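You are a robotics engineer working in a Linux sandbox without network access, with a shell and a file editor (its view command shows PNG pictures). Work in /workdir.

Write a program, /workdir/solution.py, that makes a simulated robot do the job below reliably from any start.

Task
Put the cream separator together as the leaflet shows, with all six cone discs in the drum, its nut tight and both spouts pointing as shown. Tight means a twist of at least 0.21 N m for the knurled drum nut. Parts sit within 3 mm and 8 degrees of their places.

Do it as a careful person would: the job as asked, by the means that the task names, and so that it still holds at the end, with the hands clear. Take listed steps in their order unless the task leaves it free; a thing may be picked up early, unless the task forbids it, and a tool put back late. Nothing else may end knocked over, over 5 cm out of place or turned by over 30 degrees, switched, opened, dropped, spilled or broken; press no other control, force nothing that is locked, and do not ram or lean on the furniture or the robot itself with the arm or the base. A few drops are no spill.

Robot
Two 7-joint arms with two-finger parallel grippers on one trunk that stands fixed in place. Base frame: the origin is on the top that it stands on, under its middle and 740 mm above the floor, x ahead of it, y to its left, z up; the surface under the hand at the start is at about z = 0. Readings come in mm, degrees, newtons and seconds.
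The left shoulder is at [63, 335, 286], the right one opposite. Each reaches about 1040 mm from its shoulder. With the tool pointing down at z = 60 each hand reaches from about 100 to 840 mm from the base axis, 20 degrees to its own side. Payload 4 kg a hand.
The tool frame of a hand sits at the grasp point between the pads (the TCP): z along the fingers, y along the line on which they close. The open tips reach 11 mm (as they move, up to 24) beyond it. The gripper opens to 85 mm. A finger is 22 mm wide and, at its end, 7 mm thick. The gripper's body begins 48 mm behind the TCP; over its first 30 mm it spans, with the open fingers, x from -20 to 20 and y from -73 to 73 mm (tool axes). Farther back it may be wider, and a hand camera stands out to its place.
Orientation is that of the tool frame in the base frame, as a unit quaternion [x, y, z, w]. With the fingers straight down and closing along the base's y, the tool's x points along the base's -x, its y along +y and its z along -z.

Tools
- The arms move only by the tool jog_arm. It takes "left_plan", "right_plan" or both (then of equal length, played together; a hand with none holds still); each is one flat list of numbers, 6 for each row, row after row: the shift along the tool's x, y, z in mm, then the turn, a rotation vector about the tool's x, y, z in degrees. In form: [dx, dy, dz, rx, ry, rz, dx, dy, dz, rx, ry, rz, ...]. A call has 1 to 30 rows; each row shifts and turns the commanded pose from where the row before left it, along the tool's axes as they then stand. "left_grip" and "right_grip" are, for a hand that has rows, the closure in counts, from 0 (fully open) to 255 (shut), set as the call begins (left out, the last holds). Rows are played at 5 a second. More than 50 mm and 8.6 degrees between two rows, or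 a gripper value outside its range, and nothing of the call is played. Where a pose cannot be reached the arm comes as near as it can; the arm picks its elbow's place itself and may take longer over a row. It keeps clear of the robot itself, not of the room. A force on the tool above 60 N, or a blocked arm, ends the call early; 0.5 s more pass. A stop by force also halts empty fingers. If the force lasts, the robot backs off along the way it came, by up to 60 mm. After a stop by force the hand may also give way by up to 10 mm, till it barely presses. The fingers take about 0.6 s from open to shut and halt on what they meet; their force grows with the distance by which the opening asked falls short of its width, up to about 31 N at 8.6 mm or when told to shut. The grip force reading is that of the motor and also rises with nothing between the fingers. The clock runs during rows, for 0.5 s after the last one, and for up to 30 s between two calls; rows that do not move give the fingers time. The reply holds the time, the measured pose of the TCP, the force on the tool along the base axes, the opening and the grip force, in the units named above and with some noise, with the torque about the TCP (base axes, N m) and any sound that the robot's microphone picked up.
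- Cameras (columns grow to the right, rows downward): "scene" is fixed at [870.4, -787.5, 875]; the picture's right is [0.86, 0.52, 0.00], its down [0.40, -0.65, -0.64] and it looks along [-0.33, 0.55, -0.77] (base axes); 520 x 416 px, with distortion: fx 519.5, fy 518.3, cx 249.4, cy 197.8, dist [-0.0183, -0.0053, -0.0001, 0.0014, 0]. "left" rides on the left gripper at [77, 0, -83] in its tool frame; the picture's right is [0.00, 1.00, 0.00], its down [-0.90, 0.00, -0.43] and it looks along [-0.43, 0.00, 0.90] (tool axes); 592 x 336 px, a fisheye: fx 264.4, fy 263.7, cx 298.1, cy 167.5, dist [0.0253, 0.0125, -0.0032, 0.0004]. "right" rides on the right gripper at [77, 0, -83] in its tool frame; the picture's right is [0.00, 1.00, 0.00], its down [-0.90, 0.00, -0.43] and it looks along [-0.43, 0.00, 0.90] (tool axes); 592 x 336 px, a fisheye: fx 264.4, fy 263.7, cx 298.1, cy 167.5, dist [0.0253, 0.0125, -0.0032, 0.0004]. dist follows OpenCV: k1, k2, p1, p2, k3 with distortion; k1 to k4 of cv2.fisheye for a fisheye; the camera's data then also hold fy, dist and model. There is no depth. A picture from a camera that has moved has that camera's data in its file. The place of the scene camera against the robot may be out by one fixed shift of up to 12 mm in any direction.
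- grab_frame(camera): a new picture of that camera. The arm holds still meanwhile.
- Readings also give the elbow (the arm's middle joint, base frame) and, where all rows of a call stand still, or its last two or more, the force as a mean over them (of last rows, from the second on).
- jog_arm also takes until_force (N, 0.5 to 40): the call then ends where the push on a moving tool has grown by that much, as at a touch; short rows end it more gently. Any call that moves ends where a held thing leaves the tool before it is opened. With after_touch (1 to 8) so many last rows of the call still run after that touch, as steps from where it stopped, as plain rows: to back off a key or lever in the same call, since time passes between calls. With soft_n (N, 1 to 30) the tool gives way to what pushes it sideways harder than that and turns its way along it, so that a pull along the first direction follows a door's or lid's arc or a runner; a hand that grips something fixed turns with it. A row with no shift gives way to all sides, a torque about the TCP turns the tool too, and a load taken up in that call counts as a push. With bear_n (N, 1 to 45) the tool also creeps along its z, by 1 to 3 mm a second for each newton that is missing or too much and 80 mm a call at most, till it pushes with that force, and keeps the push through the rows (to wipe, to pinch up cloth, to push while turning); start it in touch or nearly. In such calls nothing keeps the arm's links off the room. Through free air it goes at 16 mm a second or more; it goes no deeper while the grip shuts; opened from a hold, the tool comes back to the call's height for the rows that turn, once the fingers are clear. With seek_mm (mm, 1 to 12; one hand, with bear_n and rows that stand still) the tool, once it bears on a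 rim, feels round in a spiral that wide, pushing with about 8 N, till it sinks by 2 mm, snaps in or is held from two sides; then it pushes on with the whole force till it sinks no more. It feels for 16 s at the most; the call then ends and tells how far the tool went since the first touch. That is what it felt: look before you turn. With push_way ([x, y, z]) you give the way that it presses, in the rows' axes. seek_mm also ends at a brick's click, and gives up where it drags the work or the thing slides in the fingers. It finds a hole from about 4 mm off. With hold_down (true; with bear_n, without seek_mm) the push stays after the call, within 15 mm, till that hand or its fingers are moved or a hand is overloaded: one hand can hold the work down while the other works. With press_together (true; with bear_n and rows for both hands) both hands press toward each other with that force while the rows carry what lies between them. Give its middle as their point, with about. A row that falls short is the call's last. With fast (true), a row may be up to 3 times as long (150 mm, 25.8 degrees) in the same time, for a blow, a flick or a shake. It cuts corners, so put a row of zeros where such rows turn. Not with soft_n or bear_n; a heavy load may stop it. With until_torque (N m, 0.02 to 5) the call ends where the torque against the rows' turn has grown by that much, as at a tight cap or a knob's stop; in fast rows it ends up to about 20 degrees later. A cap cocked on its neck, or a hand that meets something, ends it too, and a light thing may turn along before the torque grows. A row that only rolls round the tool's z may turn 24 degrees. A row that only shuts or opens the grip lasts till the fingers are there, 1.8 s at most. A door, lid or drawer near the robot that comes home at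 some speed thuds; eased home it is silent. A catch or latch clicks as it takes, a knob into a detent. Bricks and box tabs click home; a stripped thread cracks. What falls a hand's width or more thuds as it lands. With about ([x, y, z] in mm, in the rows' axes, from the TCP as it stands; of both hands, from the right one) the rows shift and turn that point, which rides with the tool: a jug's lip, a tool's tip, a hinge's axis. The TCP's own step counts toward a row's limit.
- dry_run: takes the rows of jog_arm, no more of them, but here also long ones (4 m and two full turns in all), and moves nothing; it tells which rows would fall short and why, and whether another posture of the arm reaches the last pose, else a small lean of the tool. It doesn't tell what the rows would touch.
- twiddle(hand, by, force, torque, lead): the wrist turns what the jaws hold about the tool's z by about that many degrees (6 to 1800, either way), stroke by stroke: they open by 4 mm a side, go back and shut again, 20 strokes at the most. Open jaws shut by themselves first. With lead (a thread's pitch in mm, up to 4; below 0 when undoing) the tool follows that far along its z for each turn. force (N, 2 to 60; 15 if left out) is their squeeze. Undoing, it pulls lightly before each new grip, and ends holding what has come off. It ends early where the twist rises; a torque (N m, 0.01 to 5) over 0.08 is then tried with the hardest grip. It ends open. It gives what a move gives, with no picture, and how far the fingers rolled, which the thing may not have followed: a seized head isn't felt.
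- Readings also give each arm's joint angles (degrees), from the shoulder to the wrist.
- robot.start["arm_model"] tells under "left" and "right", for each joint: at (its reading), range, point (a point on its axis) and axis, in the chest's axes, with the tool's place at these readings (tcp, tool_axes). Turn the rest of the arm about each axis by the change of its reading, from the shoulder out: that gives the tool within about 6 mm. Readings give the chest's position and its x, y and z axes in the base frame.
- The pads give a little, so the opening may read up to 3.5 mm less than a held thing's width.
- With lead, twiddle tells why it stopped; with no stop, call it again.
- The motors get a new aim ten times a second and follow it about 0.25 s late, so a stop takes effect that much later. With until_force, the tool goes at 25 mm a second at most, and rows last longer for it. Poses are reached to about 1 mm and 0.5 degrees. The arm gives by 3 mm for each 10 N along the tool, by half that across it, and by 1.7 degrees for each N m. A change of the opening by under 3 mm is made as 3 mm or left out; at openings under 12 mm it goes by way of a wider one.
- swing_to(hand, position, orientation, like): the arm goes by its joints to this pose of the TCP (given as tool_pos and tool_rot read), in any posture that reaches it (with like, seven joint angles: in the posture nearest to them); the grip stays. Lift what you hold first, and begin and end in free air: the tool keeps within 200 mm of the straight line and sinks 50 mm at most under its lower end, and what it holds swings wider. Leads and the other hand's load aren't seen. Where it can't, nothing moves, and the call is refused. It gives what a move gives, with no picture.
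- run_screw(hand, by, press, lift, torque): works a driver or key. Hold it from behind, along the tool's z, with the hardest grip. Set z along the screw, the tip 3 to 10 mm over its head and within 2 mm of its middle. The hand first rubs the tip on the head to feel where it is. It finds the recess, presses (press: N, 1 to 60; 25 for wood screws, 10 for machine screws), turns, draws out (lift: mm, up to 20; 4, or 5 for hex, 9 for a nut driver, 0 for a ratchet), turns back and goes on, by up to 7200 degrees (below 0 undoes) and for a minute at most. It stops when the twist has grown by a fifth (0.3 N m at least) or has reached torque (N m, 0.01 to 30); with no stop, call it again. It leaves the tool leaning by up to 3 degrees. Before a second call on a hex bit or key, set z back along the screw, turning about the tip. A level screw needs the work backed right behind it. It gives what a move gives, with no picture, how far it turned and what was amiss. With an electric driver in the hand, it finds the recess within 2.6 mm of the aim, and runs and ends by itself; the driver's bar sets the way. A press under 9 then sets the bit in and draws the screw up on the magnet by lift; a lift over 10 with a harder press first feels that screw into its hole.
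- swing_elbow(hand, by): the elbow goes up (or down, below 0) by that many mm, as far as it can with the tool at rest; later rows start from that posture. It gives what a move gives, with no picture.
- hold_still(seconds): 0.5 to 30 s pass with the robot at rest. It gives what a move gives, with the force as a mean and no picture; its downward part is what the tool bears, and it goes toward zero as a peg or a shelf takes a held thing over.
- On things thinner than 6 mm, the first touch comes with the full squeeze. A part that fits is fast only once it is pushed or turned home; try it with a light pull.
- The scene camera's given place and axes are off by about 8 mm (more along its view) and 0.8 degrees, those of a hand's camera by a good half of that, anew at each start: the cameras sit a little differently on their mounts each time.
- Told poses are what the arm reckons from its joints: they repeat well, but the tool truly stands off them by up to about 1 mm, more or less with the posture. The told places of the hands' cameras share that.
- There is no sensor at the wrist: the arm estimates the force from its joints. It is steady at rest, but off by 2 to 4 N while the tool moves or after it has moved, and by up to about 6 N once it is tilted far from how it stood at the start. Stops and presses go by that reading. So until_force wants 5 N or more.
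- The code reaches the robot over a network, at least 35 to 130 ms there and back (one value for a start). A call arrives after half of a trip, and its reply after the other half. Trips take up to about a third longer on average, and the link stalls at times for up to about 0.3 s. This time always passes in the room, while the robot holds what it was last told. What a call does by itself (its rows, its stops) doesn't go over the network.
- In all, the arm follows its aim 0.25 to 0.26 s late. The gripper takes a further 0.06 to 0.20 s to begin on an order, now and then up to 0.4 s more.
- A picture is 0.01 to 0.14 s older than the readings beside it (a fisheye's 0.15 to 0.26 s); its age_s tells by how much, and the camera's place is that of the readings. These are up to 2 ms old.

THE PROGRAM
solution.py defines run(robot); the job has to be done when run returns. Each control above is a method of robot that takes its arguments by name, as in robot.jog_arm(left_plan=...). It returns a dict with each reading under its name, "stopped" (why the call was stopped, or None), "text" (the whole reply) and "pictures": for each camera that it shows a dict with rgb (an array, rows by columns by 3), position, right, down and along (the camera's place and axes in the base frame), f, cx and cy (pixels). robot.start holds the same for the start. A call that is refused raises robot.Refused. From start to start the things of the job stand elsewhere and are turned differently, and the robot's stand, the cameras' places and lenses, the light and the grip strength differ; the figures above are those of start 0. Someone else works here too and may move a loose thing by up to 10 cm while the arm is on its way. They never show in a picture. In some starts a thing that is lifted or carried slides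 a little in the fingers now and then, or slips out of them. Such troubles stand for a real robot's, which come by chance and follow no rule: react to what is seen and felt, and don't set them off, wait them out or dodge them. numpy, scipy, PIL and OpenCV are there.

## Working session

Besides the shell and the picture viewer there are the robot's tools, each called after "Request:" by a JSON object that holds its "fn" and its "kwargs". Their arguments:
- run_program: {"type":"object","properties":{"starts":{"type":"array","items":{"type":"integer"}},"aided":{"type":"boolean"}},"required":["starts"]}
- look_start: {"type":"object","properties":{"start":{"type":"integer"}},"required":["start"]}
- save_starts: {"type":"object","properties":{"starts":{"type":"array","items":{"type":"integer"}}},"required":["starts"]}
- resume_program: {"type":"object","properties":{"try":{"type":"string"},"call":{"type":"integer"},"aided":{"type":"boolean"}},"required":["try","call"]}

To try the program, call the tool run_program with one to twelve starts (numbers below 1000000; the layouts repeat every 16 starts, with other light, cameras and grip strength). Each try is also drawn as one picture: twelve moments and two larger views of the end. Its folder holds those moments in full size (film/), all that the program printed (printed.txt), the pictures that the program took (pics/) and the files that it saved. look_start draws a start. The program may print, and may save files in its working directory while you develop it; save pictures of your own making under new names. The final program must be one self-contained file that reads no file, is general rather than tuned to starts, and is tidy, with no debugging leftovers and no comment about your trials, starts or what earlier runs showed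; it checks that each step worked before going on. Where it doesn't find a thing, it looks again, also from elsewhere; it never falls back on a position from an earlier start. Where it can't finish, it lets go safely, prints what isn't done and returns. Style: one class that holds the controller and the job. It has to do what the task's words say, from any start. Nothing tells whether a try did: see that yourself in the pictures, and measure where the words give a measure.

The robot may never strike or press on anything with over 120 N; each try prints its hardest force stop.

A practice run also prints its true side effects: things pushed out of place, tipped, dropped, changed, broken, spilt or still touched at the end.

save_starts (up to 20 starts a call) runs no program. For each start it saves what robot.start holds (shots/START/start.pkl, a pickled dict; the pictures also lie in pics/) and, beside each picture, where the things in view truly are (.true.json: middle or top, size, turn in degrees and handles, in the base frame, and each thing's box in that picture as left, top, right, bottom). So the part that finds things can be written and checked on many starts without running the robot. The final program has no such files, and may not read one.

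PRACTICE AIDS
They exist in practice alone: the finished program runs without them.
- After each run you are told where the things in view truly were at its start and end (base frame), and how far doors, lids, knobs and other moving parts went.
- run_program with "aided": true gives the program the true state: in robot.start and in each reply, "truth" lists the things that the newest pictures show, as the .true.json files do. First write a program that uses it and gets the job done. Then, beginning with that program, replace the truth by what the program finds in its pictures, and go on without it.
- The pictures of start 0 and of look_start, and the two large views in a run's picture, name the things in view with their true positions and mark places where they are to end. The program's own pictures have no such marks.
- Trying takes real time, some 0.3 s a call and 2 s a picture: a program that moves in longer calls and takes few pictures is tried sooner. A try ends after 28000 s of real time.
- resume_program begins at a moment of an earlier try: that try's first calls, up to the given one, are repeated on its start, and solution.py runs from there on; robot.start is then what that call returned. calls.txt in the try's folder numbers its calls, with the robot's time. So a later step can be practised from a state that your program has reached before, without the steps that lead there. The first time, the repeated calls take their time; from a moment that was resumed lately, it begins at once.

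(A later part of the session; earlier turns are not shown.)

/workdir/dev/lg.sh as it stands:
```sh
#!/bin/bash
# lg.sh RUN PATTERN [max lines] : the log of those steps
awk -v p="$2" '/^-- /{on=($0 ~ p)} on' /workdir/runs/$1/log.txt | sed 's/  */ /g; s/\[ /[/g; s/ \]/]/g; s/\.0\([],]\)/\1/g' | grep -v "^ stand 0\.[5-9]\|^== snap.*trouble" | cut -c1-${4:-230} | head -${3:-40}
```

View /workdir/v/a.png

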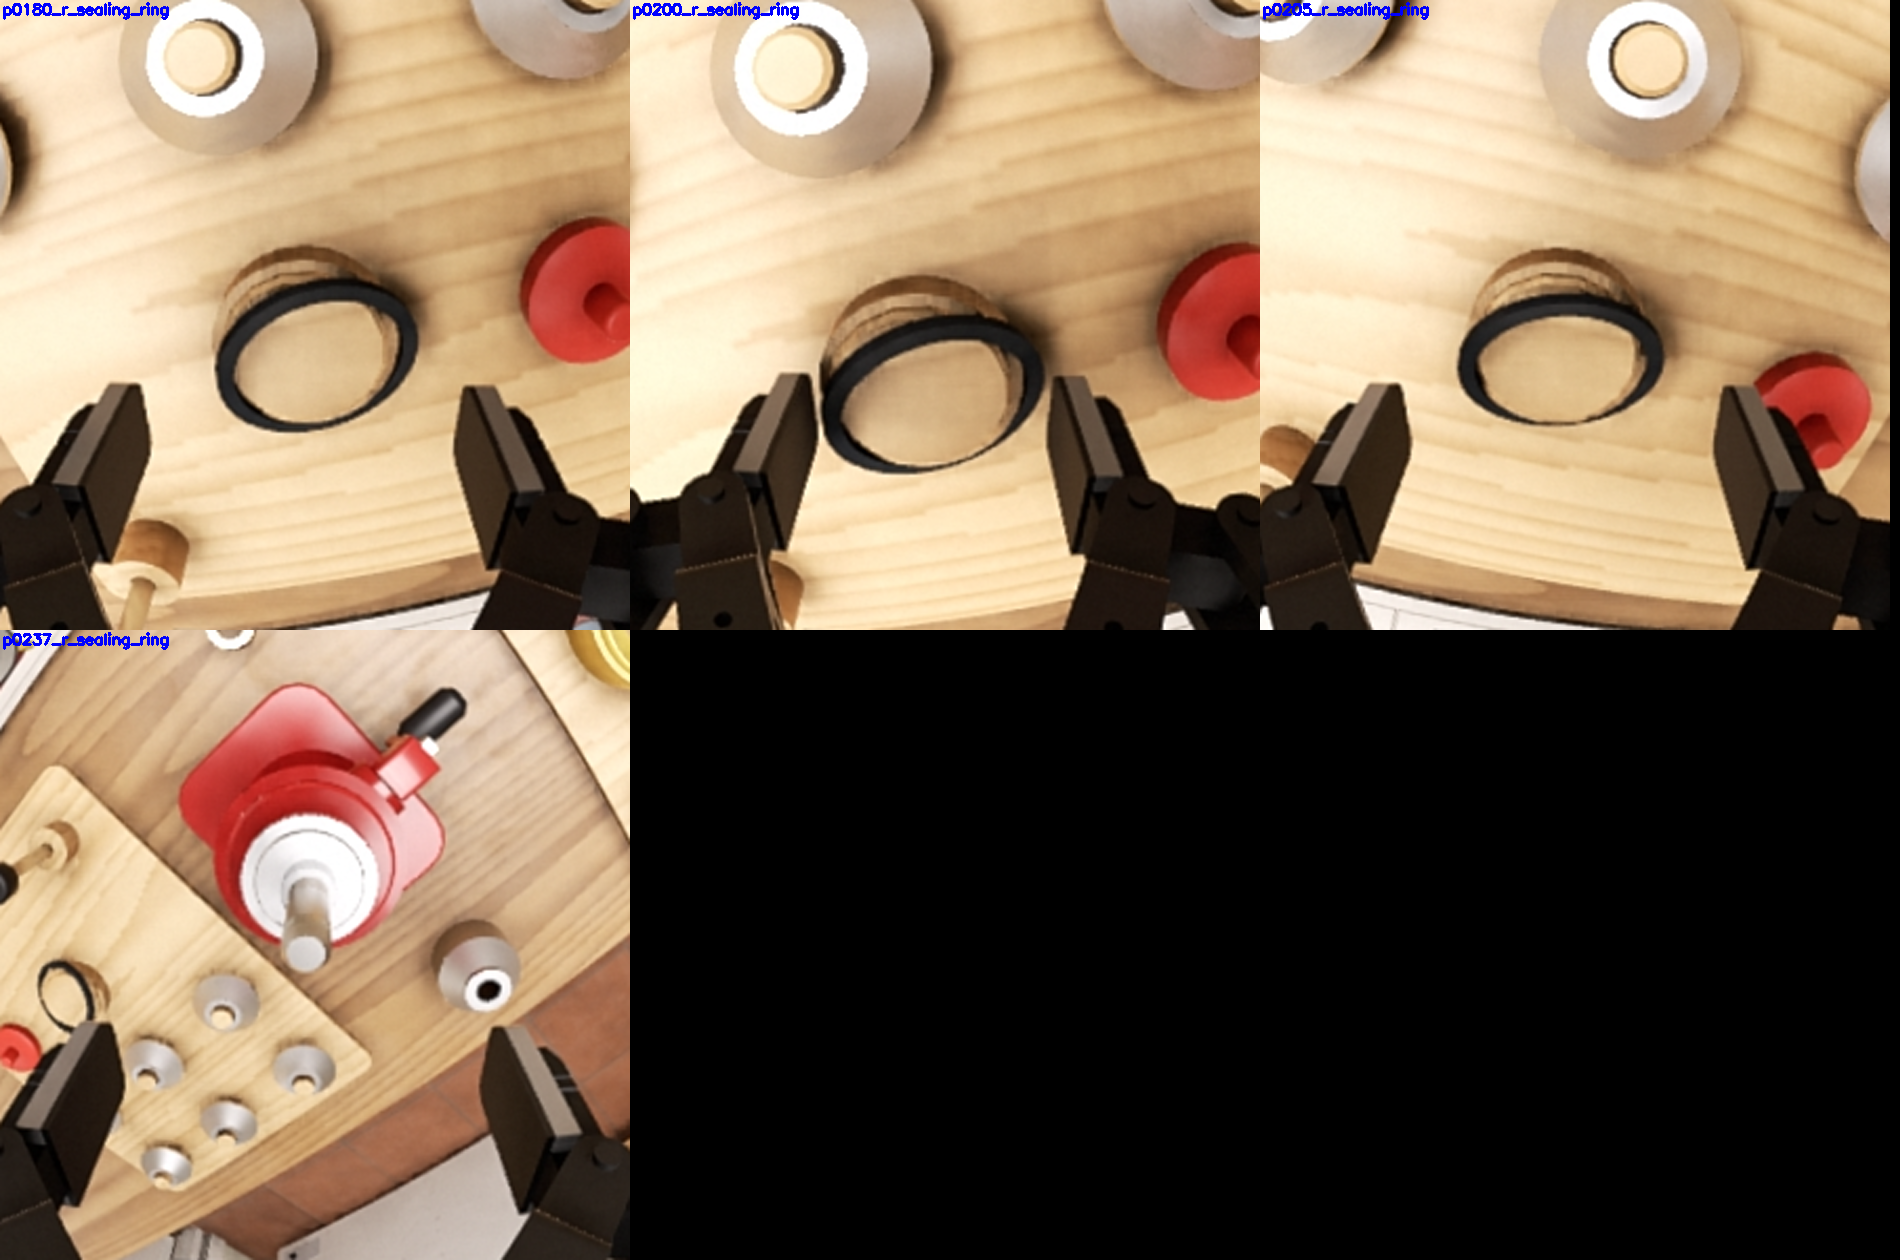

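```bash
cd /workdir/dev; ./lg.sh 050_start132 "crank" 60 260 | grep -v "anyhow" | head -50; echo; echo =========; ./lg.sh 050_start133 "skim" 50 300 | grep -v anyhow | head -40
```

```text
-- 0 crank
 plan left merit 52.8 wide 26 grip 7.9/21 lean 90 [427. 136.5 42.4] z[-26.9 0.9] yaw -1.9
 fit crank 0.90 [448. 114.3 20.5] z[1.8 57.3] yaw 178.2
 moved 0.7 loc p0032_l_crank ['T[422, 150, 21] y88.0 t90 z[10, 32]']
 push short -0.8 off [0.3 -1. -0.8] F [0.2, -1, 0.9] n 34
 shut 8.1
 picked l pos [427.4, 135.9, 74.9] open 8.1 40.1 q [25, 49, 8, 83, -14, 75, -9] elb -1 n 38
 DROP carry crank [472. 89. 77.]
Trying again: the part was dropped on purpose.
 trouble l pos [445.3, 110.4, 89.2] open 22.4 0.0 q [35, 37, 11, 99, -11, 50, -16] elb -1 n 40
 ['T[458, 123, 21] y90.0 t90 z[10, 32]']
-- 0 crank
 HUNT [472. 89. 77.]
 examined 0.78 p0055_l_crank
 found [485.4 88.4 20.7] z[0.2 57.3] yaw 179.8 tilt 90 ['T[458, 123, 21] y90.0 t90 z[10, 32]']
 plan right merit -82.1 wide 39 grip 21.4/54 lean 90 [426. 142.6 41.3] z[14.8 -0.] yaw 89.8
 moved 1.7 loc p0058_r_crank ['T[458, 123, 21] y90.0 t90 z[10, 32]']
 push short 0.8 off [-0.3 -0.7 0.7] F [-1.1, 1.3, 0.9] n 60
 shut 21.6
 held 0.34 d [0.6 -0.1 -1.2] [-0. -0.9 -0.2] open 21.6 p0065_r_crank ['T[458, 123, 53] y90.0 t90 z[42, 64]'] [486.8 88. 53.9]
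 picked r pos [426.9, 141.8, 73.5] open 21.6 39.8 q [55, 47, -5, 81, 23, 45, 15] elb 1 n 65
 NO MEETING
 SET DOWN
 NO PLAN
 NO PLAN
 NO PLAN
 NO PLAN
 plan right merit 48.1 wide 26 grip 7.9/21 lean 90 [375.5 -4.1 32.7] z[-21.5 -0.] yaw -0.0
 place [400. -25. 10.7] z[0. 57.3] yaw 180.0 tilt 90 tool [340.2 28.5 31.2] z[14.8 0.7] yaw 90.0
 ![67] stopped in row 6 (right hand): touch
 push short 8.2 off [0.7 -0.8 8.2] F [-2.8, -0.2, -0.1] n 67
Trying again: the crank needed another grip.
 trouble r pos [331.6, 28.9, 66.7] open 33.5 0.2 q [61, 34, 0, 113, 29, 26, 2] elb 1 n 69
 ['T[372, 10, 11] y90.0 t90 z[0, 22]']
-- 0 crank
 plan right merit 48.1 wide 26 grip 7.9/21 lean 90 [375.5 -4.1 32.7] z[-21.5 -0.] yaw -0.0
 fit crank 0.82 [399.6 -24. 10.8] z[-0.2 57.3] yaw -179.8
 moved 1.1 loc p0071_r_crank ['T[372, 10, 11] y90.0 t90 z[0, 22]']
 push short -0.5 off [-0.7 0.1 -0.5] F [-0.4, -0.4, 2.7] n 73
 shut 8.1
 picked r pos [374.5, -3.4, 65.3] open 8.1 40.0 q [36, 47, 0, 85, -13, 65, -28] elb 1 n 77
 held 0.65 d [-0.8 -0.7 -0.4] [0.2 0.4 -0.4] open 8.1 p0080_r_crank ['T[520, 46, 45] y90.0 t0 z[7, 83]'] [521.2 11.4 74.4]
 stand 0.31 d [5.2 -3.6 -0.2] yaw 91.4 ['T[520, -75, 62] y90.0 t0 z[0, 124]']
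 held 0.67 d [0.1 -0.1 -0.1] [0.2 0.2 -0.1] open 8.1 p0083_r_crank ['T[521, 34, 45] y92.0 t0 z[7, 83]'] [523.4 -1.5 74.3]
Trying again: the stand is not where it was.
 trouble r pos [501.3, 18.7, 50.3] open 8.1 39.6 q [73, 62, 11, 117, -64, -58, -4] elb -3 n 83
 ['T[521, 34, 45] y92.0 t0 z[7, 83]']
 unfold r pos [469.7, -449.7, 300] open 8.1 40.0 q [-53, 26, -56, 86, -158, -79, 175] elb -24 n 84
Trying again: it found no way there; nothing moved.
 trouble r pos [469.7, -449.7, 300] open 8.1 40.0 q [-53, 26, -56, 86, -158, -79, 175] elb -24 n 85

=========
-- 0 skim milk spout
 plan left merit 53.0 wide 85 grip 79.4/62.5 lean 0 [635.6 195.9 85.4] z[-0. -0.] yaw -12.8
 fit skim milk spout 0.75 [636. 196.3 10.] z[0. 0.] yaw -88.0
 moved 0.7 loc p0038_l_skim_milk_spout ['T[638, 173, 44] y42.0 t0 z[10, 78]']
 push short -0.4 off [-0.2 0.6 -0.4] F [-0.4, 0.9, 0.2] n 40
 shut 77.6
 picked l pos [636.6, 196.6, 117.8] open 77.6 32.2 q [24, 48, 23, 69, -19, 65, 12] elb -8 n 43
 ![44] stopped in row 6 (left hand): the held thing left the tool; the commanded pose is now the measured one
 DROP carry skim milk spout [576. 61. 120.]
Trying again: the part was dropped on purpose.
 trouble l pos [577.2, 61.2, 196.4] open 14.1 0.1 q [41, 43, 29, 65, -20, 75, -25] elb -10 n 45
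 ['T[685, 51, 39] y96.0 t89 z[-41, 120]']
-- 0 skim milk spout
 HUNT [576. 61. 120.]
 examined 0.84 p0059_l_skim_milk_spout
 found [649.6 66.7 50.7] z[57. 5.9] yaw -83.7 tilt 89 ['T[685, 51, 39] y96.0 t89 z[-41, 120]']
 plan left merit -74.5 wide 85 grip 67.6/33.8 lean 90 [684.8 49.7 84.4] z[0.7 1.2] yaw -84.1
 moved 1.0 loc p0061_l_skim_milk_spout ['T[685, 51, 39] y96.0 t89 z[-41, 120]']
 push short 0.0 off [-0.4 -0.4 0.] F [0.2, 0.8, -0.6] n 63
 shut 68.0
 held 0.71 d [-0.6 0.3 -0.1] [-0.3 -0.3 -0.1] open 68.0 p0066_l_skim_milk_spout ['T[685, 51, 71] y96.0 t89 z[-10, 152]'] [649. 67.3 83.1]
 picked l pos [684.7, 50.1, 117.2] open 68.0 32.4 q [25, 62, 2, 37, 0, 80, 59] elb 0 n 66
 meeting right merit -79.4 wide 27 grip 8.9 lean 0 tilts 72 72
 held 0.73 d [0.1 0.1 -0.3] [-0. -0.2 -0.1] open 68.0 p0068_l_skim_milk_spout ['T[435, 1, 410] y-24.0 t72 z[319, 501]'] [459. 33.5 421.7]
 offered l pos [407.2, 33.3, 424.8] open 68.0 32.6 q [-95, 17, -132, 135, 22, -13, 154] elb -9 n 72
 taker r pos [395.8, -73.6, 493.8] open 26.9 0.0 q [-6, -22, -12, 127, -83, 43, -37] elb -2 n 72
 offered 0.55 d [-0.8 1. -0.7] [0.5 -0.3 0.2] p0072_l_skim_milk_spout ['T[436, 2, 410] y-25.0 t72 z[319, 501]'] [433.7 6.4 433.1]
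 push short -0.0 off [-0.9 0.4 -0.8] F [2.5, 2.1, -4.8] n 74
 shut 9.1
 ![80] left hand out of reach, approached as far as the arm can: row 12 (row 12: joint 6, 7 at its end (1 is at the shoulder); short by 12.0 mm and 6.0 degrees)
Trying again: the left arm was stopped on its way.
 trouble r pos [433.4, -31.2, 474.1] open 8.8 32.8 q [-4, -13, -21, 125, -97, 33, -23] elb -2 n 80
 ['T[435, 0, 409] y-22.0 t71 z[318, 500]']
 ![81] left hand out of reach, approached as far as the arm can: row 2 (row 2: joint 6, 7 at its end (1 is at the shoulder); short by 9.0 mm and 0.0 degrees)
 ![82] left hand out of reach, approached as far as the arm can: row 1 (row 1: joint 6, 7 at its end (1 is at the shoulder); short by 12.0 mm and 6.0 degrees)
Trying again: the left arm was stopped on its way.
 trouble r pos [433.3, -31.1, 474.1] open 8.8 32.6 q [-4, -13, -21, 125, -97, 33, -23] elb -2 n 82
 ['T[435, 0, 409] y-22.0 t71 z[318, 500]']
 ![83] left hand out of reach, approached as far as the arm can: row 2 (row 2: joint 6, 7 at its end (1 is at the shoulder); short by 17.0 mm and 0.0 degrees)
 ![84] left hand out of reach, approached as far as the arm can: row 1 (row 1: joint 6, 7 at its end (1 is at the shoulder); short by 13.0 mm and 6.0 degrees)
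```

```bash
cd /workdir/dev; ./lg.sh 050_start135 "milk tank" 60 260 | grep -v "anyhow" | head -40; echo; echo =========; ./lg.sh 050_start137 " tap" 150 220 | grep -v "anyhow\|unfold" | head -70
```

```text
-- 4 milk tank
 plan left merit 52.5 wide 24 grip 5.5/60 lean 6 [476.7 327.5 94.4] z[-0. 6.3] yaw 0.0
 fit milk tank 0.84 [477.6 401.8 9.9] z[0. -0.] yaw 45.1
 moved 2.5 loc p0181_l_milk_tank ['T[478, 401, 53] y86.0 t0 z[10, 95]']
 push short 0.3 off [-0. -0.1 0.3] F [-0.7, 0, -0.4] n 183
 shut 5.0
 picked l pos [477.9, 328.7, 126.3] open 5.0 22.0 q [16, 28, 17, 107, -3, 45, 0] elb -3 n 185
 DROP carry milk tank [520. -85. 252.]
Trying again: the part was dropped on purpose.
 trouble l pos [450.7, -106.9, 335] open 18.8 0.1 q [49, 38, -3, 46, 7, 93, 21] elb 2 n 187
 ['T[519, -91, 278] y8.0 t6 z[225, 332]']
-- 4 milk tank
 HUNT [520. -85. 252.]
 examined 0.76 p0195_l_milk_tank
 found [521.1 -87. 236.] z[-3.2 -4.6] yaw -0.7 tilt 6 ['T[519, -91, 278] y8.0 t6 z[225, 332]']
 ![197] stopped in row 24 (left hand): the force on the tool passed its limit at 62 N (the readings are from after the stop); the commanded pose is now the measured one
Trying again: the left arm was stopped on its way.
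 trouble l pos [542.1, -72.2, 328.8] open 85.1 0.0 q [39, 41, -7, 42, 10, 89, 39] elb 0 n 197
 ['T[524, -83, 277] y-59.0 t0 z[234, 319]']
-- 4 milk tank
Trying again: the stand is not where it was.
 trouble l pos [542.1, -72.2, 328.8] open 85.1 0.0 q [39, 41, -7, 42, 10, 89, 39] elb 0 n 198
 ['T[524, -83, 277] y-59.0 t0 z[234, 319]']
-- 4 milk tank
Trying again: the stand is not where it was.
 trouble l pos [542.1, -72.2, 328.8] open 85.1 0.0 q [39, 41, -7, 42, 10, 89, 39] elb 0 n 199
 ['T[524, -83, 277] y-59.0 t0 z[234, 319]']
-- 4 milk tank
Trying again: the stand is not where it was.
 trouble l pos [542.1, -72.2, 328.8] open 85.1 0.0 q [39, 41, -7, 42, 10, 89, 39] elb 0 n 200
 ['T[524, -83, 277] y-59.0 t0 z[234, 319]']
-- 4 milk tank
Trying again: the stand is not where it was.
 trouble l pos [542.1, -72.2, 328.8] open 85.1 0.0 q [39, 41, -7, 42, 10, 89, 39] elb 0 n 201
 ['T[524, -83, 277] y-59.0 t0 z[234, 319]']
-- 4 milk tank
Trying again: the stand is not where it was.
 trouble l pos [542.1, -72.2, 328.8] open 85.1 0.0 q [39, 41, -7, 42, 10, 89, 39] elb 0 n 202
 ['T[524, -83, 277] y-59.0 t0 z[234, 319]']
-- 4 milk tank

=========
-- 5 tap
 plan right merit 50.4 wide 40 grip 21.6/77 lean 0 [428.6 -327.8 111.2] z[-0. 0.] yaw -4.1
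 fit tap 0.76 [428.6 -328.6 9.8] z[0. -0.] yaw -4.1
 moved 0.9 loc p0237_r_tap []
 push short -0.3 off [0.1 -0.6 -0.3] F [0.9, 0.8, 1] n 239
 shut 22.0
 picked r pos [428.6, -328.7, 143.8] open 22.0 44.0 q [2, 20, 2, 115, -1, 43, -2] elb -1 n 242
 DROP carry tap [492. -226. 340.]
Trying again: the part was dropped on purpose.
 trouble r pos [492.2, -226, 441.4] open 36.4 0.0 q [11, 19, -2, 58, 1, 102, -2] elb -1 n 244
 []
-- 5 tap
 HUNT [492. -226. 340.]
 examined 0.81 p0252_r_tap
 found [509.6 -137.1 255.6] z[-9.4 -55.5] yaw -6.5 tilt 79 []
 plan right merit -113.6 wide 40 grip 21.6/84 lean 90 [502.4 -210.7 290.7] z[-15.3 -7.9] yaw 80.4
 moved 0.5 loc p0254_r_tap []
 push short 0.2 off [-0.2 -1.5 0.4] F [0.4, -0.8, -0.4] n 256
 shut 21.6
 held 0.51 d [0.3 -0.2 2.4] [0. -1.6 -0.2] open 21.6 p0261_r_tap [] [508.9 -136. 286.4]
 picked r pos [502.7, -210.2, 323.3] open 21.6 43.8 q [10, 34, -14, 58, 9, 104, 57] elb -3 n 261
 NO MEETING
 SET DOWN
 place [375. -150. 3.2] z[6.8 38.7] yaw -167.2 tilt 43 tool [381.7 -110.9 76.2] z[7.1 39.9] yaw -100.4
 push short 1.3 off [0.7 0.5 1.3] F [-3.4, 2.4, 3.1] n 264
Trying again: the tap needed another grip.
 trouble r pos [377.5, -136.7, 164.2] open 33.1 0.0 q [-6, 22, -2, 135, -73, 45, -31] elb 0 n 267
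 []
-- 5 tap
 HUNT [375. -150. 3.]
 examined 0.62 p0282_l_tap
 found [385.2 -180.5 1.] z[28. 49.4] yaw -25.7 tilt 83 []
 plan right merit -102.0 wide 40 grip 21.6/84 lean 80 [421.4 -104. 32.2] z[13. -10.8] yaw 57.5
 moved 1.1 loc p0285_r_tap []
 push short 0.2 off [-0. -0.2 0.2] F [0.1, 0, -1.7] n 287
 shut 22.0
 held 0.56 d [-0.1 0.9 -1.7] [-0.1 -1.4 -0.5] open 22.0 p0290_r_tap [] [384.7 -180. 35.5]
 picked r pos [421.1, -103.6, 65] open 22.0 44.0 q [34, 36, -13, 112, 42, 38, -23] elb -3 n 290
 NO MEETING
 SET DOWN
 place [700. -625. 2.8] z[30.7 14.5] yaw -26.1 tilt 36 tool [730.8 -610.2 85.6] z[36.6 17.3] yaw 24.4
 ![292] stopped in row 6 (right hand): touch
 push short 5.6 off [0.6 0.7 5.6] F [-0.2, -0.6, -4.4] n 292
 ![293] heard: thud
 ![294] heard: thud, thud
Trying again: the tap needed another grip.
 trouble r pos [706.4, -620.6, 179.8] open 33.1 0.0 q [-56, 54, -33, 70, -20, 41, 78] elb -28 n 295
 []
-- 5 tap
 HUNT [700. -625. 3.]
 examined 0.04 p0307_r_tap
 examined 0.13 p0313_r_tap
 examined 0.21 p0319_r_tap
 examined 0.32 p0325_r_tap
 examined 0.26 p0347_l_tap
 examined 0.22 p0354_l_tap
 examined 0.22 p0360_l_tap
 examined 0.22 p0377_l_tap
Giving up: the tap is nowhere to be seen.
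Not fitted: tap.
```

```bash
cd /workdir/dev; ./lg.sh 050_start134 "drum nut" 100 200 | grep -v "unfold" | head -60; echo ======; ./lg.sh 050_start127 "sealing" 100 200 | grep -v "unfold" | head -50
```

```text
-- 7 drum nut
 plan right merit 27.1 wide 46 grip 28.2/2 lean 33 [470.7 -285.6 36.7] z[-2.3 -0.6] yaw -85.1
 fit drum nut 0.77 [471. -293.4 7.8] z[-0.9 31.1] yaw 90.6
 moved 1.0 loc p0373_r_drum_nut []
 push short 0.3 off [0.1 0.7 -0.1] F [0.9, -0.3, 1.2] n 375
 picked r pos [471.9, -286.2, 68.5] open 26.8 36.3 q [8, 34, 3, 109, -4, 38, -86] elb 0 n 378
 ![380] heard: thud
 DROP carry drum nut [516. -199. 220.]
Trying again: the part was dropped on purpose.
 trouble r pos [513.8, -190, 247.7] open 40.8 0.1 q [19, 40, -20, 68, 30, 95, 9] elb -7 n 380
 []
-- 7 drum nut
 HUNT [516. -199. 220.]
 anyhow e36 0.39 [521. -181. 195.] tilt 2
 examined 0.09 p0388_r_drum_nut
 anyhow e18 0.59 [383. -374. 25.] tilt 84
 anyhow e18 0.61 [383. -374. 25.] tilt 84
 anyhow e10 0.40 [379. -383. 18.] tilt 75
 examined 0.40 p0402_r_drum_nut
 anyhow e10 0.41 [390. -378. 27.] tilt 83
 examined 0.41 p0409_r_drum_nut
 anyhow e18 0.83 [740. -710. 14.] tilt 81
 anyhow e10 0.31 [740. -704. 12.] tilt 79
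 examined 0.31 p0430_r_drum_nut
 anyhow e18 0.65 [519. -630. 14.] tilt 89
 anyhow e10 0.25 [519. -625. 16.] tilt 84
 examined 0.25 p0448_r_drum_nut
Giving up: the drum nut is nowhere to be seen.
Not fitted: drum nut.
======
-- 2 sealing ring
 plan right merit 51.9 wide 74 grip 56/-8 lean 0 [507.5 -299.5 33.9] z[-0. 0.] yaw 47.7
 fit sealing ring 0.86 [509.2 -300.5 22.1] z[0. -0.] yaw 2.7
 moved 2.0 loc p0206_r_sealing_ring ['T[509, -300, 24] y93.0 t0 z[22, 26]']
 push short -0.0 off [-0.7 -0.2 -0.] F [2.8, -0.4, -1.8] n 208
 ring 56.0 56.0 p0219_r_sealing_ring ['T[509, -300, 40] y93.0 t0 z[38, 42]']
 picked r pos [509.4, -300.8, 81.7] open 56.0 0.4 q [-11, 37, -23, 103, 21, 42, 25] elb -11 n 220
 DROP carry sealing ring [516. -229. 117.]
Trying again: the part was dropped on purpose.
 trouble r pos [515.6, -228.8, 128.7] open 69.6 0.0 q [-2, 34, -22, 97, 16, 51, 14] elb -9 n 222
 ['T[523, -228, 38] y77.0 t71 z[-1, 77]']
-- 2 sealing ring
 HUNT [516. -229. 117.]
 anyhow e18 0.29 [497. -58. 39.] tilt 84
 anyhow e18 0.43 [600. -72. 118.] tilt 38
 anyhow e18 0.38 [587. -296. 19.] tilt 13
 anyhow e18 0.35 [522. -448. 29.] tilt 55
 anyhow e18 0.27 [487. -125. 38.] tilt 80
 anyhow e18 0.39 [400. -375. 41.] tilt 76
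 anyhow e10 0.35 [599. -65. 36.] tilt 78
 examined 0.21 p0236_r_sealing_ring
 anyhow e10 0.44 [387. -369. 37.] tilt 82
 examined 0.44 p0243_r_sealing_ring
 anyhow e10 0.35 [590. -298. 18.] tilt 9
 examined 0.35 p0249_r_sealing_ring
 anyhow e36 0.45 [531. -88. 131.] tilt 10
 examined 0.26 p0256_r_sealing_ring
 anyhow e18 0.55 [283. -666. 27.] tilt 79
 anyhow e18 0.45 [290. -738. 20.] tilt 43
 anyhow e18 0.54 [298. -663. 27.] tilt 79
 anyhow e18 0.45 [294. -744. 23.] tilt 43
 anyhow e18 0.41 [590. -297. 18.] tilt 14
 anyhow e18 0.58 [295. -666. 28.] tilt 79
 anyhow e10 0.40 [301. -674. 27.] tilt 75
 examined 0.40 p0277_r_sealing_ring
 anyhow e10 0.39 [294. -675. 31.] tilt 75
 examined 0.39 p0284_r_sealing_ring
 anyhow e10 0.40 [303. -675. 33.] tilt 77
 examined 0.40 p0290_r_sealing_ring
 anyhow e18 0.39 [364. -703. 30.] tilt 71
 anyhow e18 0.55 [313. -706. 28.] tilt 89
 anyhow e18 0.56 [293. -705. 27.] tilt 70
 anyhow e18 0.50 [430. -653. 24.] tilt 58
 anyhow e18 0.44 [463. -697. 29.] tilt 90
 anyhow e18 0.44 [435. -654. 22.] tilt 58
 anyhow e10 0.26 [305. -695. 36.] tilt 76
 examined 0.26 p0309_r_sealing_ring
 anyhow e10 0.41 [316. -696. 32.] tilt 71
 examined 0.41 p0316_r_sealing_ring
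 anyhow e10 0.26 [444. -658. 23.] tilt 67
```

```bash
cd /workdir/dev; ./lg.sh 050_start131 "cone disc" 100 200 | grep -v "unfold\|anyhow" | head -40; echo ======; ./lg.sh 050_start126 "sealing" 200 200 | grep -v "unfold\|anyhow" | head -60; echo =====; ./lg.sh 050_start136 "skim" 200 200 | grep -v "unfold\|anyhow" | head -60
```

```text
-- 3 cone disc
 plan right merit 53.4 wide 66 grip 48/-3 lean 0 [602.7 -321.8 39.] z[-0. -0.] yaw -2.2
 fit cone disc 0.85 [603.1 -321. 20.6] z[0. 0.] yaw -2.2
 moved 0.9 loc p0143_r_cone_disc ['T[603, -321, 29] y88.0 t0 z[21, 37]']
 push short -1.0 off [0.3 0.3 -1.] F [-0.1, 0.2, 1.8] n 145
 shut 47.7
 picked r pos [602.4, -321.1, 71.7] open 47.7 30.5 q [7, 45, 10, 84, -10, 50, 4] elb -3 n 148
 ![150] heard: thud
 DROP carry cone disc [472. -157. 210.]
Trying again: the part was dropped on purpose.
 trouble r pos [472, -157.2, 228.9] open 61.0 0.1 q [25, 22, 3, 92, -1, 64, 2] elb 0 n 150
 ['T[683, -324, 29] y88.0 t0 z[21, 37]']
 ![151] heard: thud
-- 3 cone disc
 HUNT [472. -157. 210.]
 examined 0.44 p0158_r_cone_disc
 examined 0.41 p0170_r_cone_disc
 examined 0.41 p0176_r_cone_disc
 examined 0.33 p0182_r_cone_disc
 examined 0.22 p0204_r_cone_disc
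 examined 0.16 p0221_r_cone_disc
 examined 0.10 p0227_r_cone_disc
 examined 0.47 p0235_l_cone_disc
 found [580.2 343.6 26.9] z[-52.1 -21.1] yaw -87.5 tilt 101 ['T[683, -324, 29] y88.0 t0 z[21, 37]']
 NO PLAN
 DRAG 17
 ![237] stopped in row 5 (left hand): touch
 push short 45.3 off [-0.9 0. 45.3] F [-0.6, -0.1, 1.6] n 237
 dragged l pos [516.6, 320.4, 100.4] open 0.0 25.1 q [16, 28, 14, 116, -2, 21, -1] elb -3 n 239
Trying again: no hand can take the cone disc as it lies.
 trouble l pos [516.6, 320.4, 100.4] open 0.0 25.1 q [16, 28, 14, 116, -2, 21, -1] elb -3 n 239
 ['T[683, -324, 29] y88.0 t0 z[21, 37]']
-- 3 cone disc
 HUNT [580. 344. 27.]
 examined 0.24 p0251_l_cone_disc
 examined 0.21 p0258_l_cone_disc
 examined 0.29 p0265_l_cone_disc
 examined 0.34 p0271_l_cone_disc
 examined 0.34 p0291_r_cone_disc
 examined 0.13 p0310_l_cone_disc
======
-- 2 sealing ring
 plan right merit 53.2 wide 74 grip 56/-8 lean 0 [501.4 -349.1 33.7] z[-0. 0.] yaw -15.5
 fit sealing ring 0.81 [502.2 -349. 21.9] z[0. -0.] yaw -0.5
 moved 0.8 loc p0163_r_sealing_ring ['T[502, -350, 24] y89.0 t0 z[22, 26]']
 push short -0.2 off [-1. -0.5 -0.2] F [0.1, 0.1, -0.6] n 165
 ring 56.0 56.0 p0172_r_sealing_ring ['T[502, -350, 34] y89.0 t1 z[31, 36]']
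 picked r pos [501.7, -349.3, 81.6] open 56.0 1.4 q [0, 34, 5, 105, -4, 40, -9] elb -1 n 173
 DROP carry sealing ring [518. -137. 225.]
Trying again: the part was dropped on purpose.
 trouble r pos [518.6, -137.4, 237] open 70.0 0.1 q [19, 29, -5, 81, 3, 70, -2] elb -1 n 175
 ['T[516, -135, 131] y128.0 t4 z[128, 135]']
-- 2 sealing ring
 HUNT [518. -137. 225.]
 examined 0.81 p0183_r_sealing_ring
 found [516.2 -134.2 129.3] z[-1.8 2.2] yaw 0.1 tilt 3 ['T[516, -135, 131] y128.0 t4 z[128, 135]']
 check 0.73 [3.4 2.5 1.5] z[1.3 1.2] yaw -0.0 misfit 4.5 p0186_r_sealing_ring ['T[516, -135, 131] y128.0 t4 z[128, 135]']
 ![189] stopped in row 9 (right hand): touch
 push short 14.2 off [-0.6 0.4 14.2] F [-0.1, 1.3, 0.9] n 189
Trying again: the sealing ring was not quite in its place.
 trouble r pos [516.6, -134.8, 200] open 68.0 0.0 q [20, 31, -5, 84, 3, 64, -2] elb -1 n 191
 ['T[516, -135, 131] y128.0 t4 z[128, 135]']
-- 2 sealing ring
 check 0.70 [3.1 2.1 1.6] z[0.7 1.6] yaw -0.1 misfit 4.1 p0194_r_sealing_ring ['T[516, -135, 131] y128.0 t4 z[128, 135]']
 ![196] stopped in row 9 (right hand): touch
 push short 13.9 off [0.3 -0.1 13.9] F [0.5, 0.1, 2.7] n 196
Trying again: the sealing ring was not quite in its place.
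 trouble r pos [517.5, -135.3, 200.5] open 68.0 0.0 q [19, 31, -5, 84, 3, 64, -2] elb -1 n 198
 ['T[517, -135, 131] y128.0 t4 z[128, 135]']
-- 2 sealing ring
 check 0.70 [3. 1.9 1.6] z[1.5 1.6] yaw -0.0 misfit 3.9 p0201_r_sealing_ring ['T[517, -135, 131] y128.0 t4 z[128, 135]']
 ![203] stopped in row 9 (right hand): touch
 push short 13.8 off [0.4 -0.5 13.8] F [0.7, 0.3, 1.6] n 203
Trying again: the sealing ring was not quite in its place.
 trouble r pos [518, -135.4, 200.7] open 68.0 0.0 q [19, 31, -6, 85, 3, 64, -2] elb -1 n 205
 ['T[517, -135, 131] y128.0 t4 z[128, 135]']
-- 2 sealing ring
 check 0.70 [3.1 1.9 1.5] z[2.2 1.3] yaw -0.0 misfit 4.0 p0208_r_sealing_ring ['T[517, -135, 131] y128.0 t4 z[128, 135]']
 ![210] stopped in row 9 (right hand): touch
 push short 13.8 off [0.9 -0.5 13.8] F [-0.8, 0.3, 2.2] n 210
Trying again: the sealing ring was not quite in its place.
 trouble r pos [518.2, -135.4, 200.4] open 68.0 0.0 q [19, 31, -6, 84, 4, 64, -2] elb -1 n 212
 ['T[517, -135, 131] y128.0 t4 z[128, 135]']
-- 2 sealing ring
 check 0.71 [3.3 1.9 1.3] z[2.3 1.1] yaw -0.0 misfit 4.1 p0215_r_sealing_ring ['T[517, -135, 131] y128.0 t4 z[128, 135]']
 ![217] stopped in row 9 (right hand): touch
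 push short 14.2 off [1.5 -0.1 14.2] F [1.3, -0.6, 2.5] n 217
Trying again: the sealing ring was not quite in its place.
 trouble r pos [517.5, -134.8, 200.3] open 68.0 0.0 q [18, 31, -6, 85, 4, 64, -2] elb -1 n 219
 ['T[517, -135, 131] y128.0 t4 z[128, 135]']
-- 2 sealing ring
 check 0.71 [3.2 1.7 1.5] z[2.2 1.4] yaw -0.0 misfit 4.0 p0222_r_sealing_ring ['T[517, -135, 131] y128.0 t4 z[128, 135]']
The sealing ring seems to sit 4.0 mm off its place.
== snap 222 t=596.3 cpu=242 sealing ring
=====
-- 0 skim milk spout
 plan left merit -56.5 wide 27 grip 8.9/54 lean 0 [657.6 142.8 88.7] z[-0. 0.] yaw -19.2
 fit skim milk spout 0.74 [645.1 105.3 10.1] z[0. -0.] yaw -94.3
 moved 0.7 loc p0031_l_skim_milk_spout ['T[645, 82, 44] y36.0 t0 z[10, 78]']
 push short 0.3 off [0.3 -0.9 0.3] F [0.3, -1, 1] n 33
 shut 8.4
 picked l pos [657.8, 142.1, 120.9] open 8.4 42.0 q [1, 58, -40, 58, 35, 74, -17] elb -33 n 36
 SET DOWN
 plan right merit 52.9 wide 85 grip 79.4/62.5 lean 0 [375. -150. 75.4] z[0. -0.] yaw 25.0
 place [375. -150. 0.] z[0. 0.] yaw -80.0 tilt 0 tool [378.6 -110.4 78.5] z[0.2 0.] yaw -4.9
 ![38] stopped in row 6 (left hand): touch
 push short 7.9 off [-0.2 0.1 7.9] F [0.8, -0.4, 2.1] n 38
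Trying again: the skim milk spout needed another grip.
 trouble l pos [378.2, -110.3, 113.9] open 20.4 0.1 q [34, 47, -37, 81, 30, 61, -72] elb -26 n 40
 ['T[382, -171, 34] y51.0 t0 z[0, 68]']
-- 0 skim milk spout
 plan right merit 52.9 wide 85 grip 79.4/62.5 lean 0 [375. -150. 75.4] z[0. -0.] yaw 25.0
 fit skim milk spout 0.82 [374.8 -148.8 -0.] z[0. 0.] yaw -79.5
 moved 1.6 loc p0043_r_skim_milk_spout ['T[382, -171, 34] y51.0 t0 z[0, 68]']
 push short -0.6 off [0.3 0.4 -0.6] F [3.1, 0.8, -0.2] n 45
 shut 78.7
 picked r pos [375.6, -148.5, 107.3] open 78.7 41.4 q [30, 24, 0, 118, 0, 37, -3] elb 0 n 49
 held 0.55 d [-0.1 -0.2 0.1] [-0.1 -0.4 -0.2] open 78.7 p0051_r_skim_milk_spout ['T[553, -201, 244] y84.0 t0 z[209, 278]'] [534.8 -185.7 209.4]
 DROP lower skim milk spout [534. -186. 173.]
Trying again: the part was dropped on purpose.
 trouble r pos [534, -185, 248.9] open 85.1 0.1 q [14, 28, -3, 80, 1, 71, 39] elb -1 n 54
 ['T[340, 8, 38] y-13.0 t100 z[-48, 124]']
-- 0 skim milk spout
 HUNT [534. -186. 173.]
 examined -0.00 p0062_r_skim_milk_spout
 examined 0.92 p0075_r_skim_milk_spout
 found [367.1 28.3 54.1] z[-17.1 -53.5] yaw 157.0 tilt 101 ['T[339, 5, 37] y-13.0 t101 z[-49, 123]']
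 plan right merit -78.2 wide 85 grip 67.6/33.8 lean 90 [385.2 -15.4 62.2] z[3.1 10.9] yaw -17.7
 moved 0.6 loc p0077_r_skim_milk_spout ['T[339, 5, 37] y-13.0 t101 z[-49, 123]']
 push short 0.2 off [0.1 -0. 0.2] F [0.5, -0.2, 0.1] n 79
 shut 68.0
 held 0.55 d [-0.1 -0.2 -0.3] [0.3 -0.2 -0.3] open 68.0 p0082_r_skim_milk_spout ['T[339, 6, 69] y-12.0 t101 z[-17, 155]'] [366.3 29.4 86.7]
 picked r pos [384.5, -14.6, 94.9] open 68.0 41.8 q [41, 30, 2, 113, -17, 28, -42] elb 1 n 82
 meeting left merit -76.5 wide 27 grip 8.9 lean 0 tilts 75 42
 held 0.48 d [-0.1 0. -0.7] [-0. -1. -0.1] open 68.0 p0085_r_skim_milk_spout ['T[456, 6, 437] y131.0 t42 z[372, 502]'] [450.8 -15.7 402.]
 offered r pos [405.4, -5.3, 412.7] open 68.0 42.1 q [-64, 23, -101, 133, 46, -20, 114] elb -33 n 89
 taker l pos [409.3, 31.7, 532] open 26.3 0.0 q [-61, -23, -55, 84, -50, 78, -46] elb -35 n 89
 offered 0.55 d [0.1 -0.5 0.1] [-0.3 0.2 0.3] p0089_r_skim_milk_spout ['T[456, 6, 437] y131.0 t42 z[372, 502]'] [433.1 2.7 431.1]
 push short -0.4 off [0.7 0.8 -0.6] F [0.9, 1.4, 1] n 91
 shut 9.2
 ![95] heard: thud | stopped in row 15 (left hand): the held thing left the tool; the commanded pose is now the measured one
Trying again: the skim milk spout does not show between the fingers.
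 trouble l pos [436.7, 1.6, 486.9] open 0.0 29.5 q [-68, -24, -68, 88, -52, 70, -46] elb -40 n 97
 ['T[456, 76, 54] y-159.0 t16 z[-1, 109]']
-- 0 skim milk spout
 HUNT [450. -16. 402.]
 examined 0.86 p0116_l_skim_milk_spout
 found [440.9 55.7 21.5] z[15.1 -3.6] yaw 70.4 tilt 16 ['T[456, 76, 54] y-159.0 t16 z[-1, 109]']
 plan right merit 52.7 wide 85 grip 79.4/62.5 lean 0 [460.8 50.9 94.1] z[-15.1 3.6] yaw 55.9
 moved 1.0 loc p0120_r_skim_milk_spout ['T[456, 76, 54] y-159.0 t16 z[-1, 109]']
 push short -0.5 off [-0.2 -0.2 -0.5] F [0.5, -2.1, 1.1] n 122
 shut 77.6
 picked r pos [468.2, 48.5, 124.9] open 77.6 41.2 q [29, 51, -14, 64, -1, 75, 16] elb -4 n 124
 ![125] stopped in row 4 (right hand): the held thing left the tool; the commanded pose is now the measured one
Trying again: the skim milk spout left the fingers.
```

```bash
cd /workdir/dev; export OMP_NUM_THREADS=1; python3 pv.py 050_start132 80 83 049_start123:41 050_start135:198 
```

```text
(no output)
```

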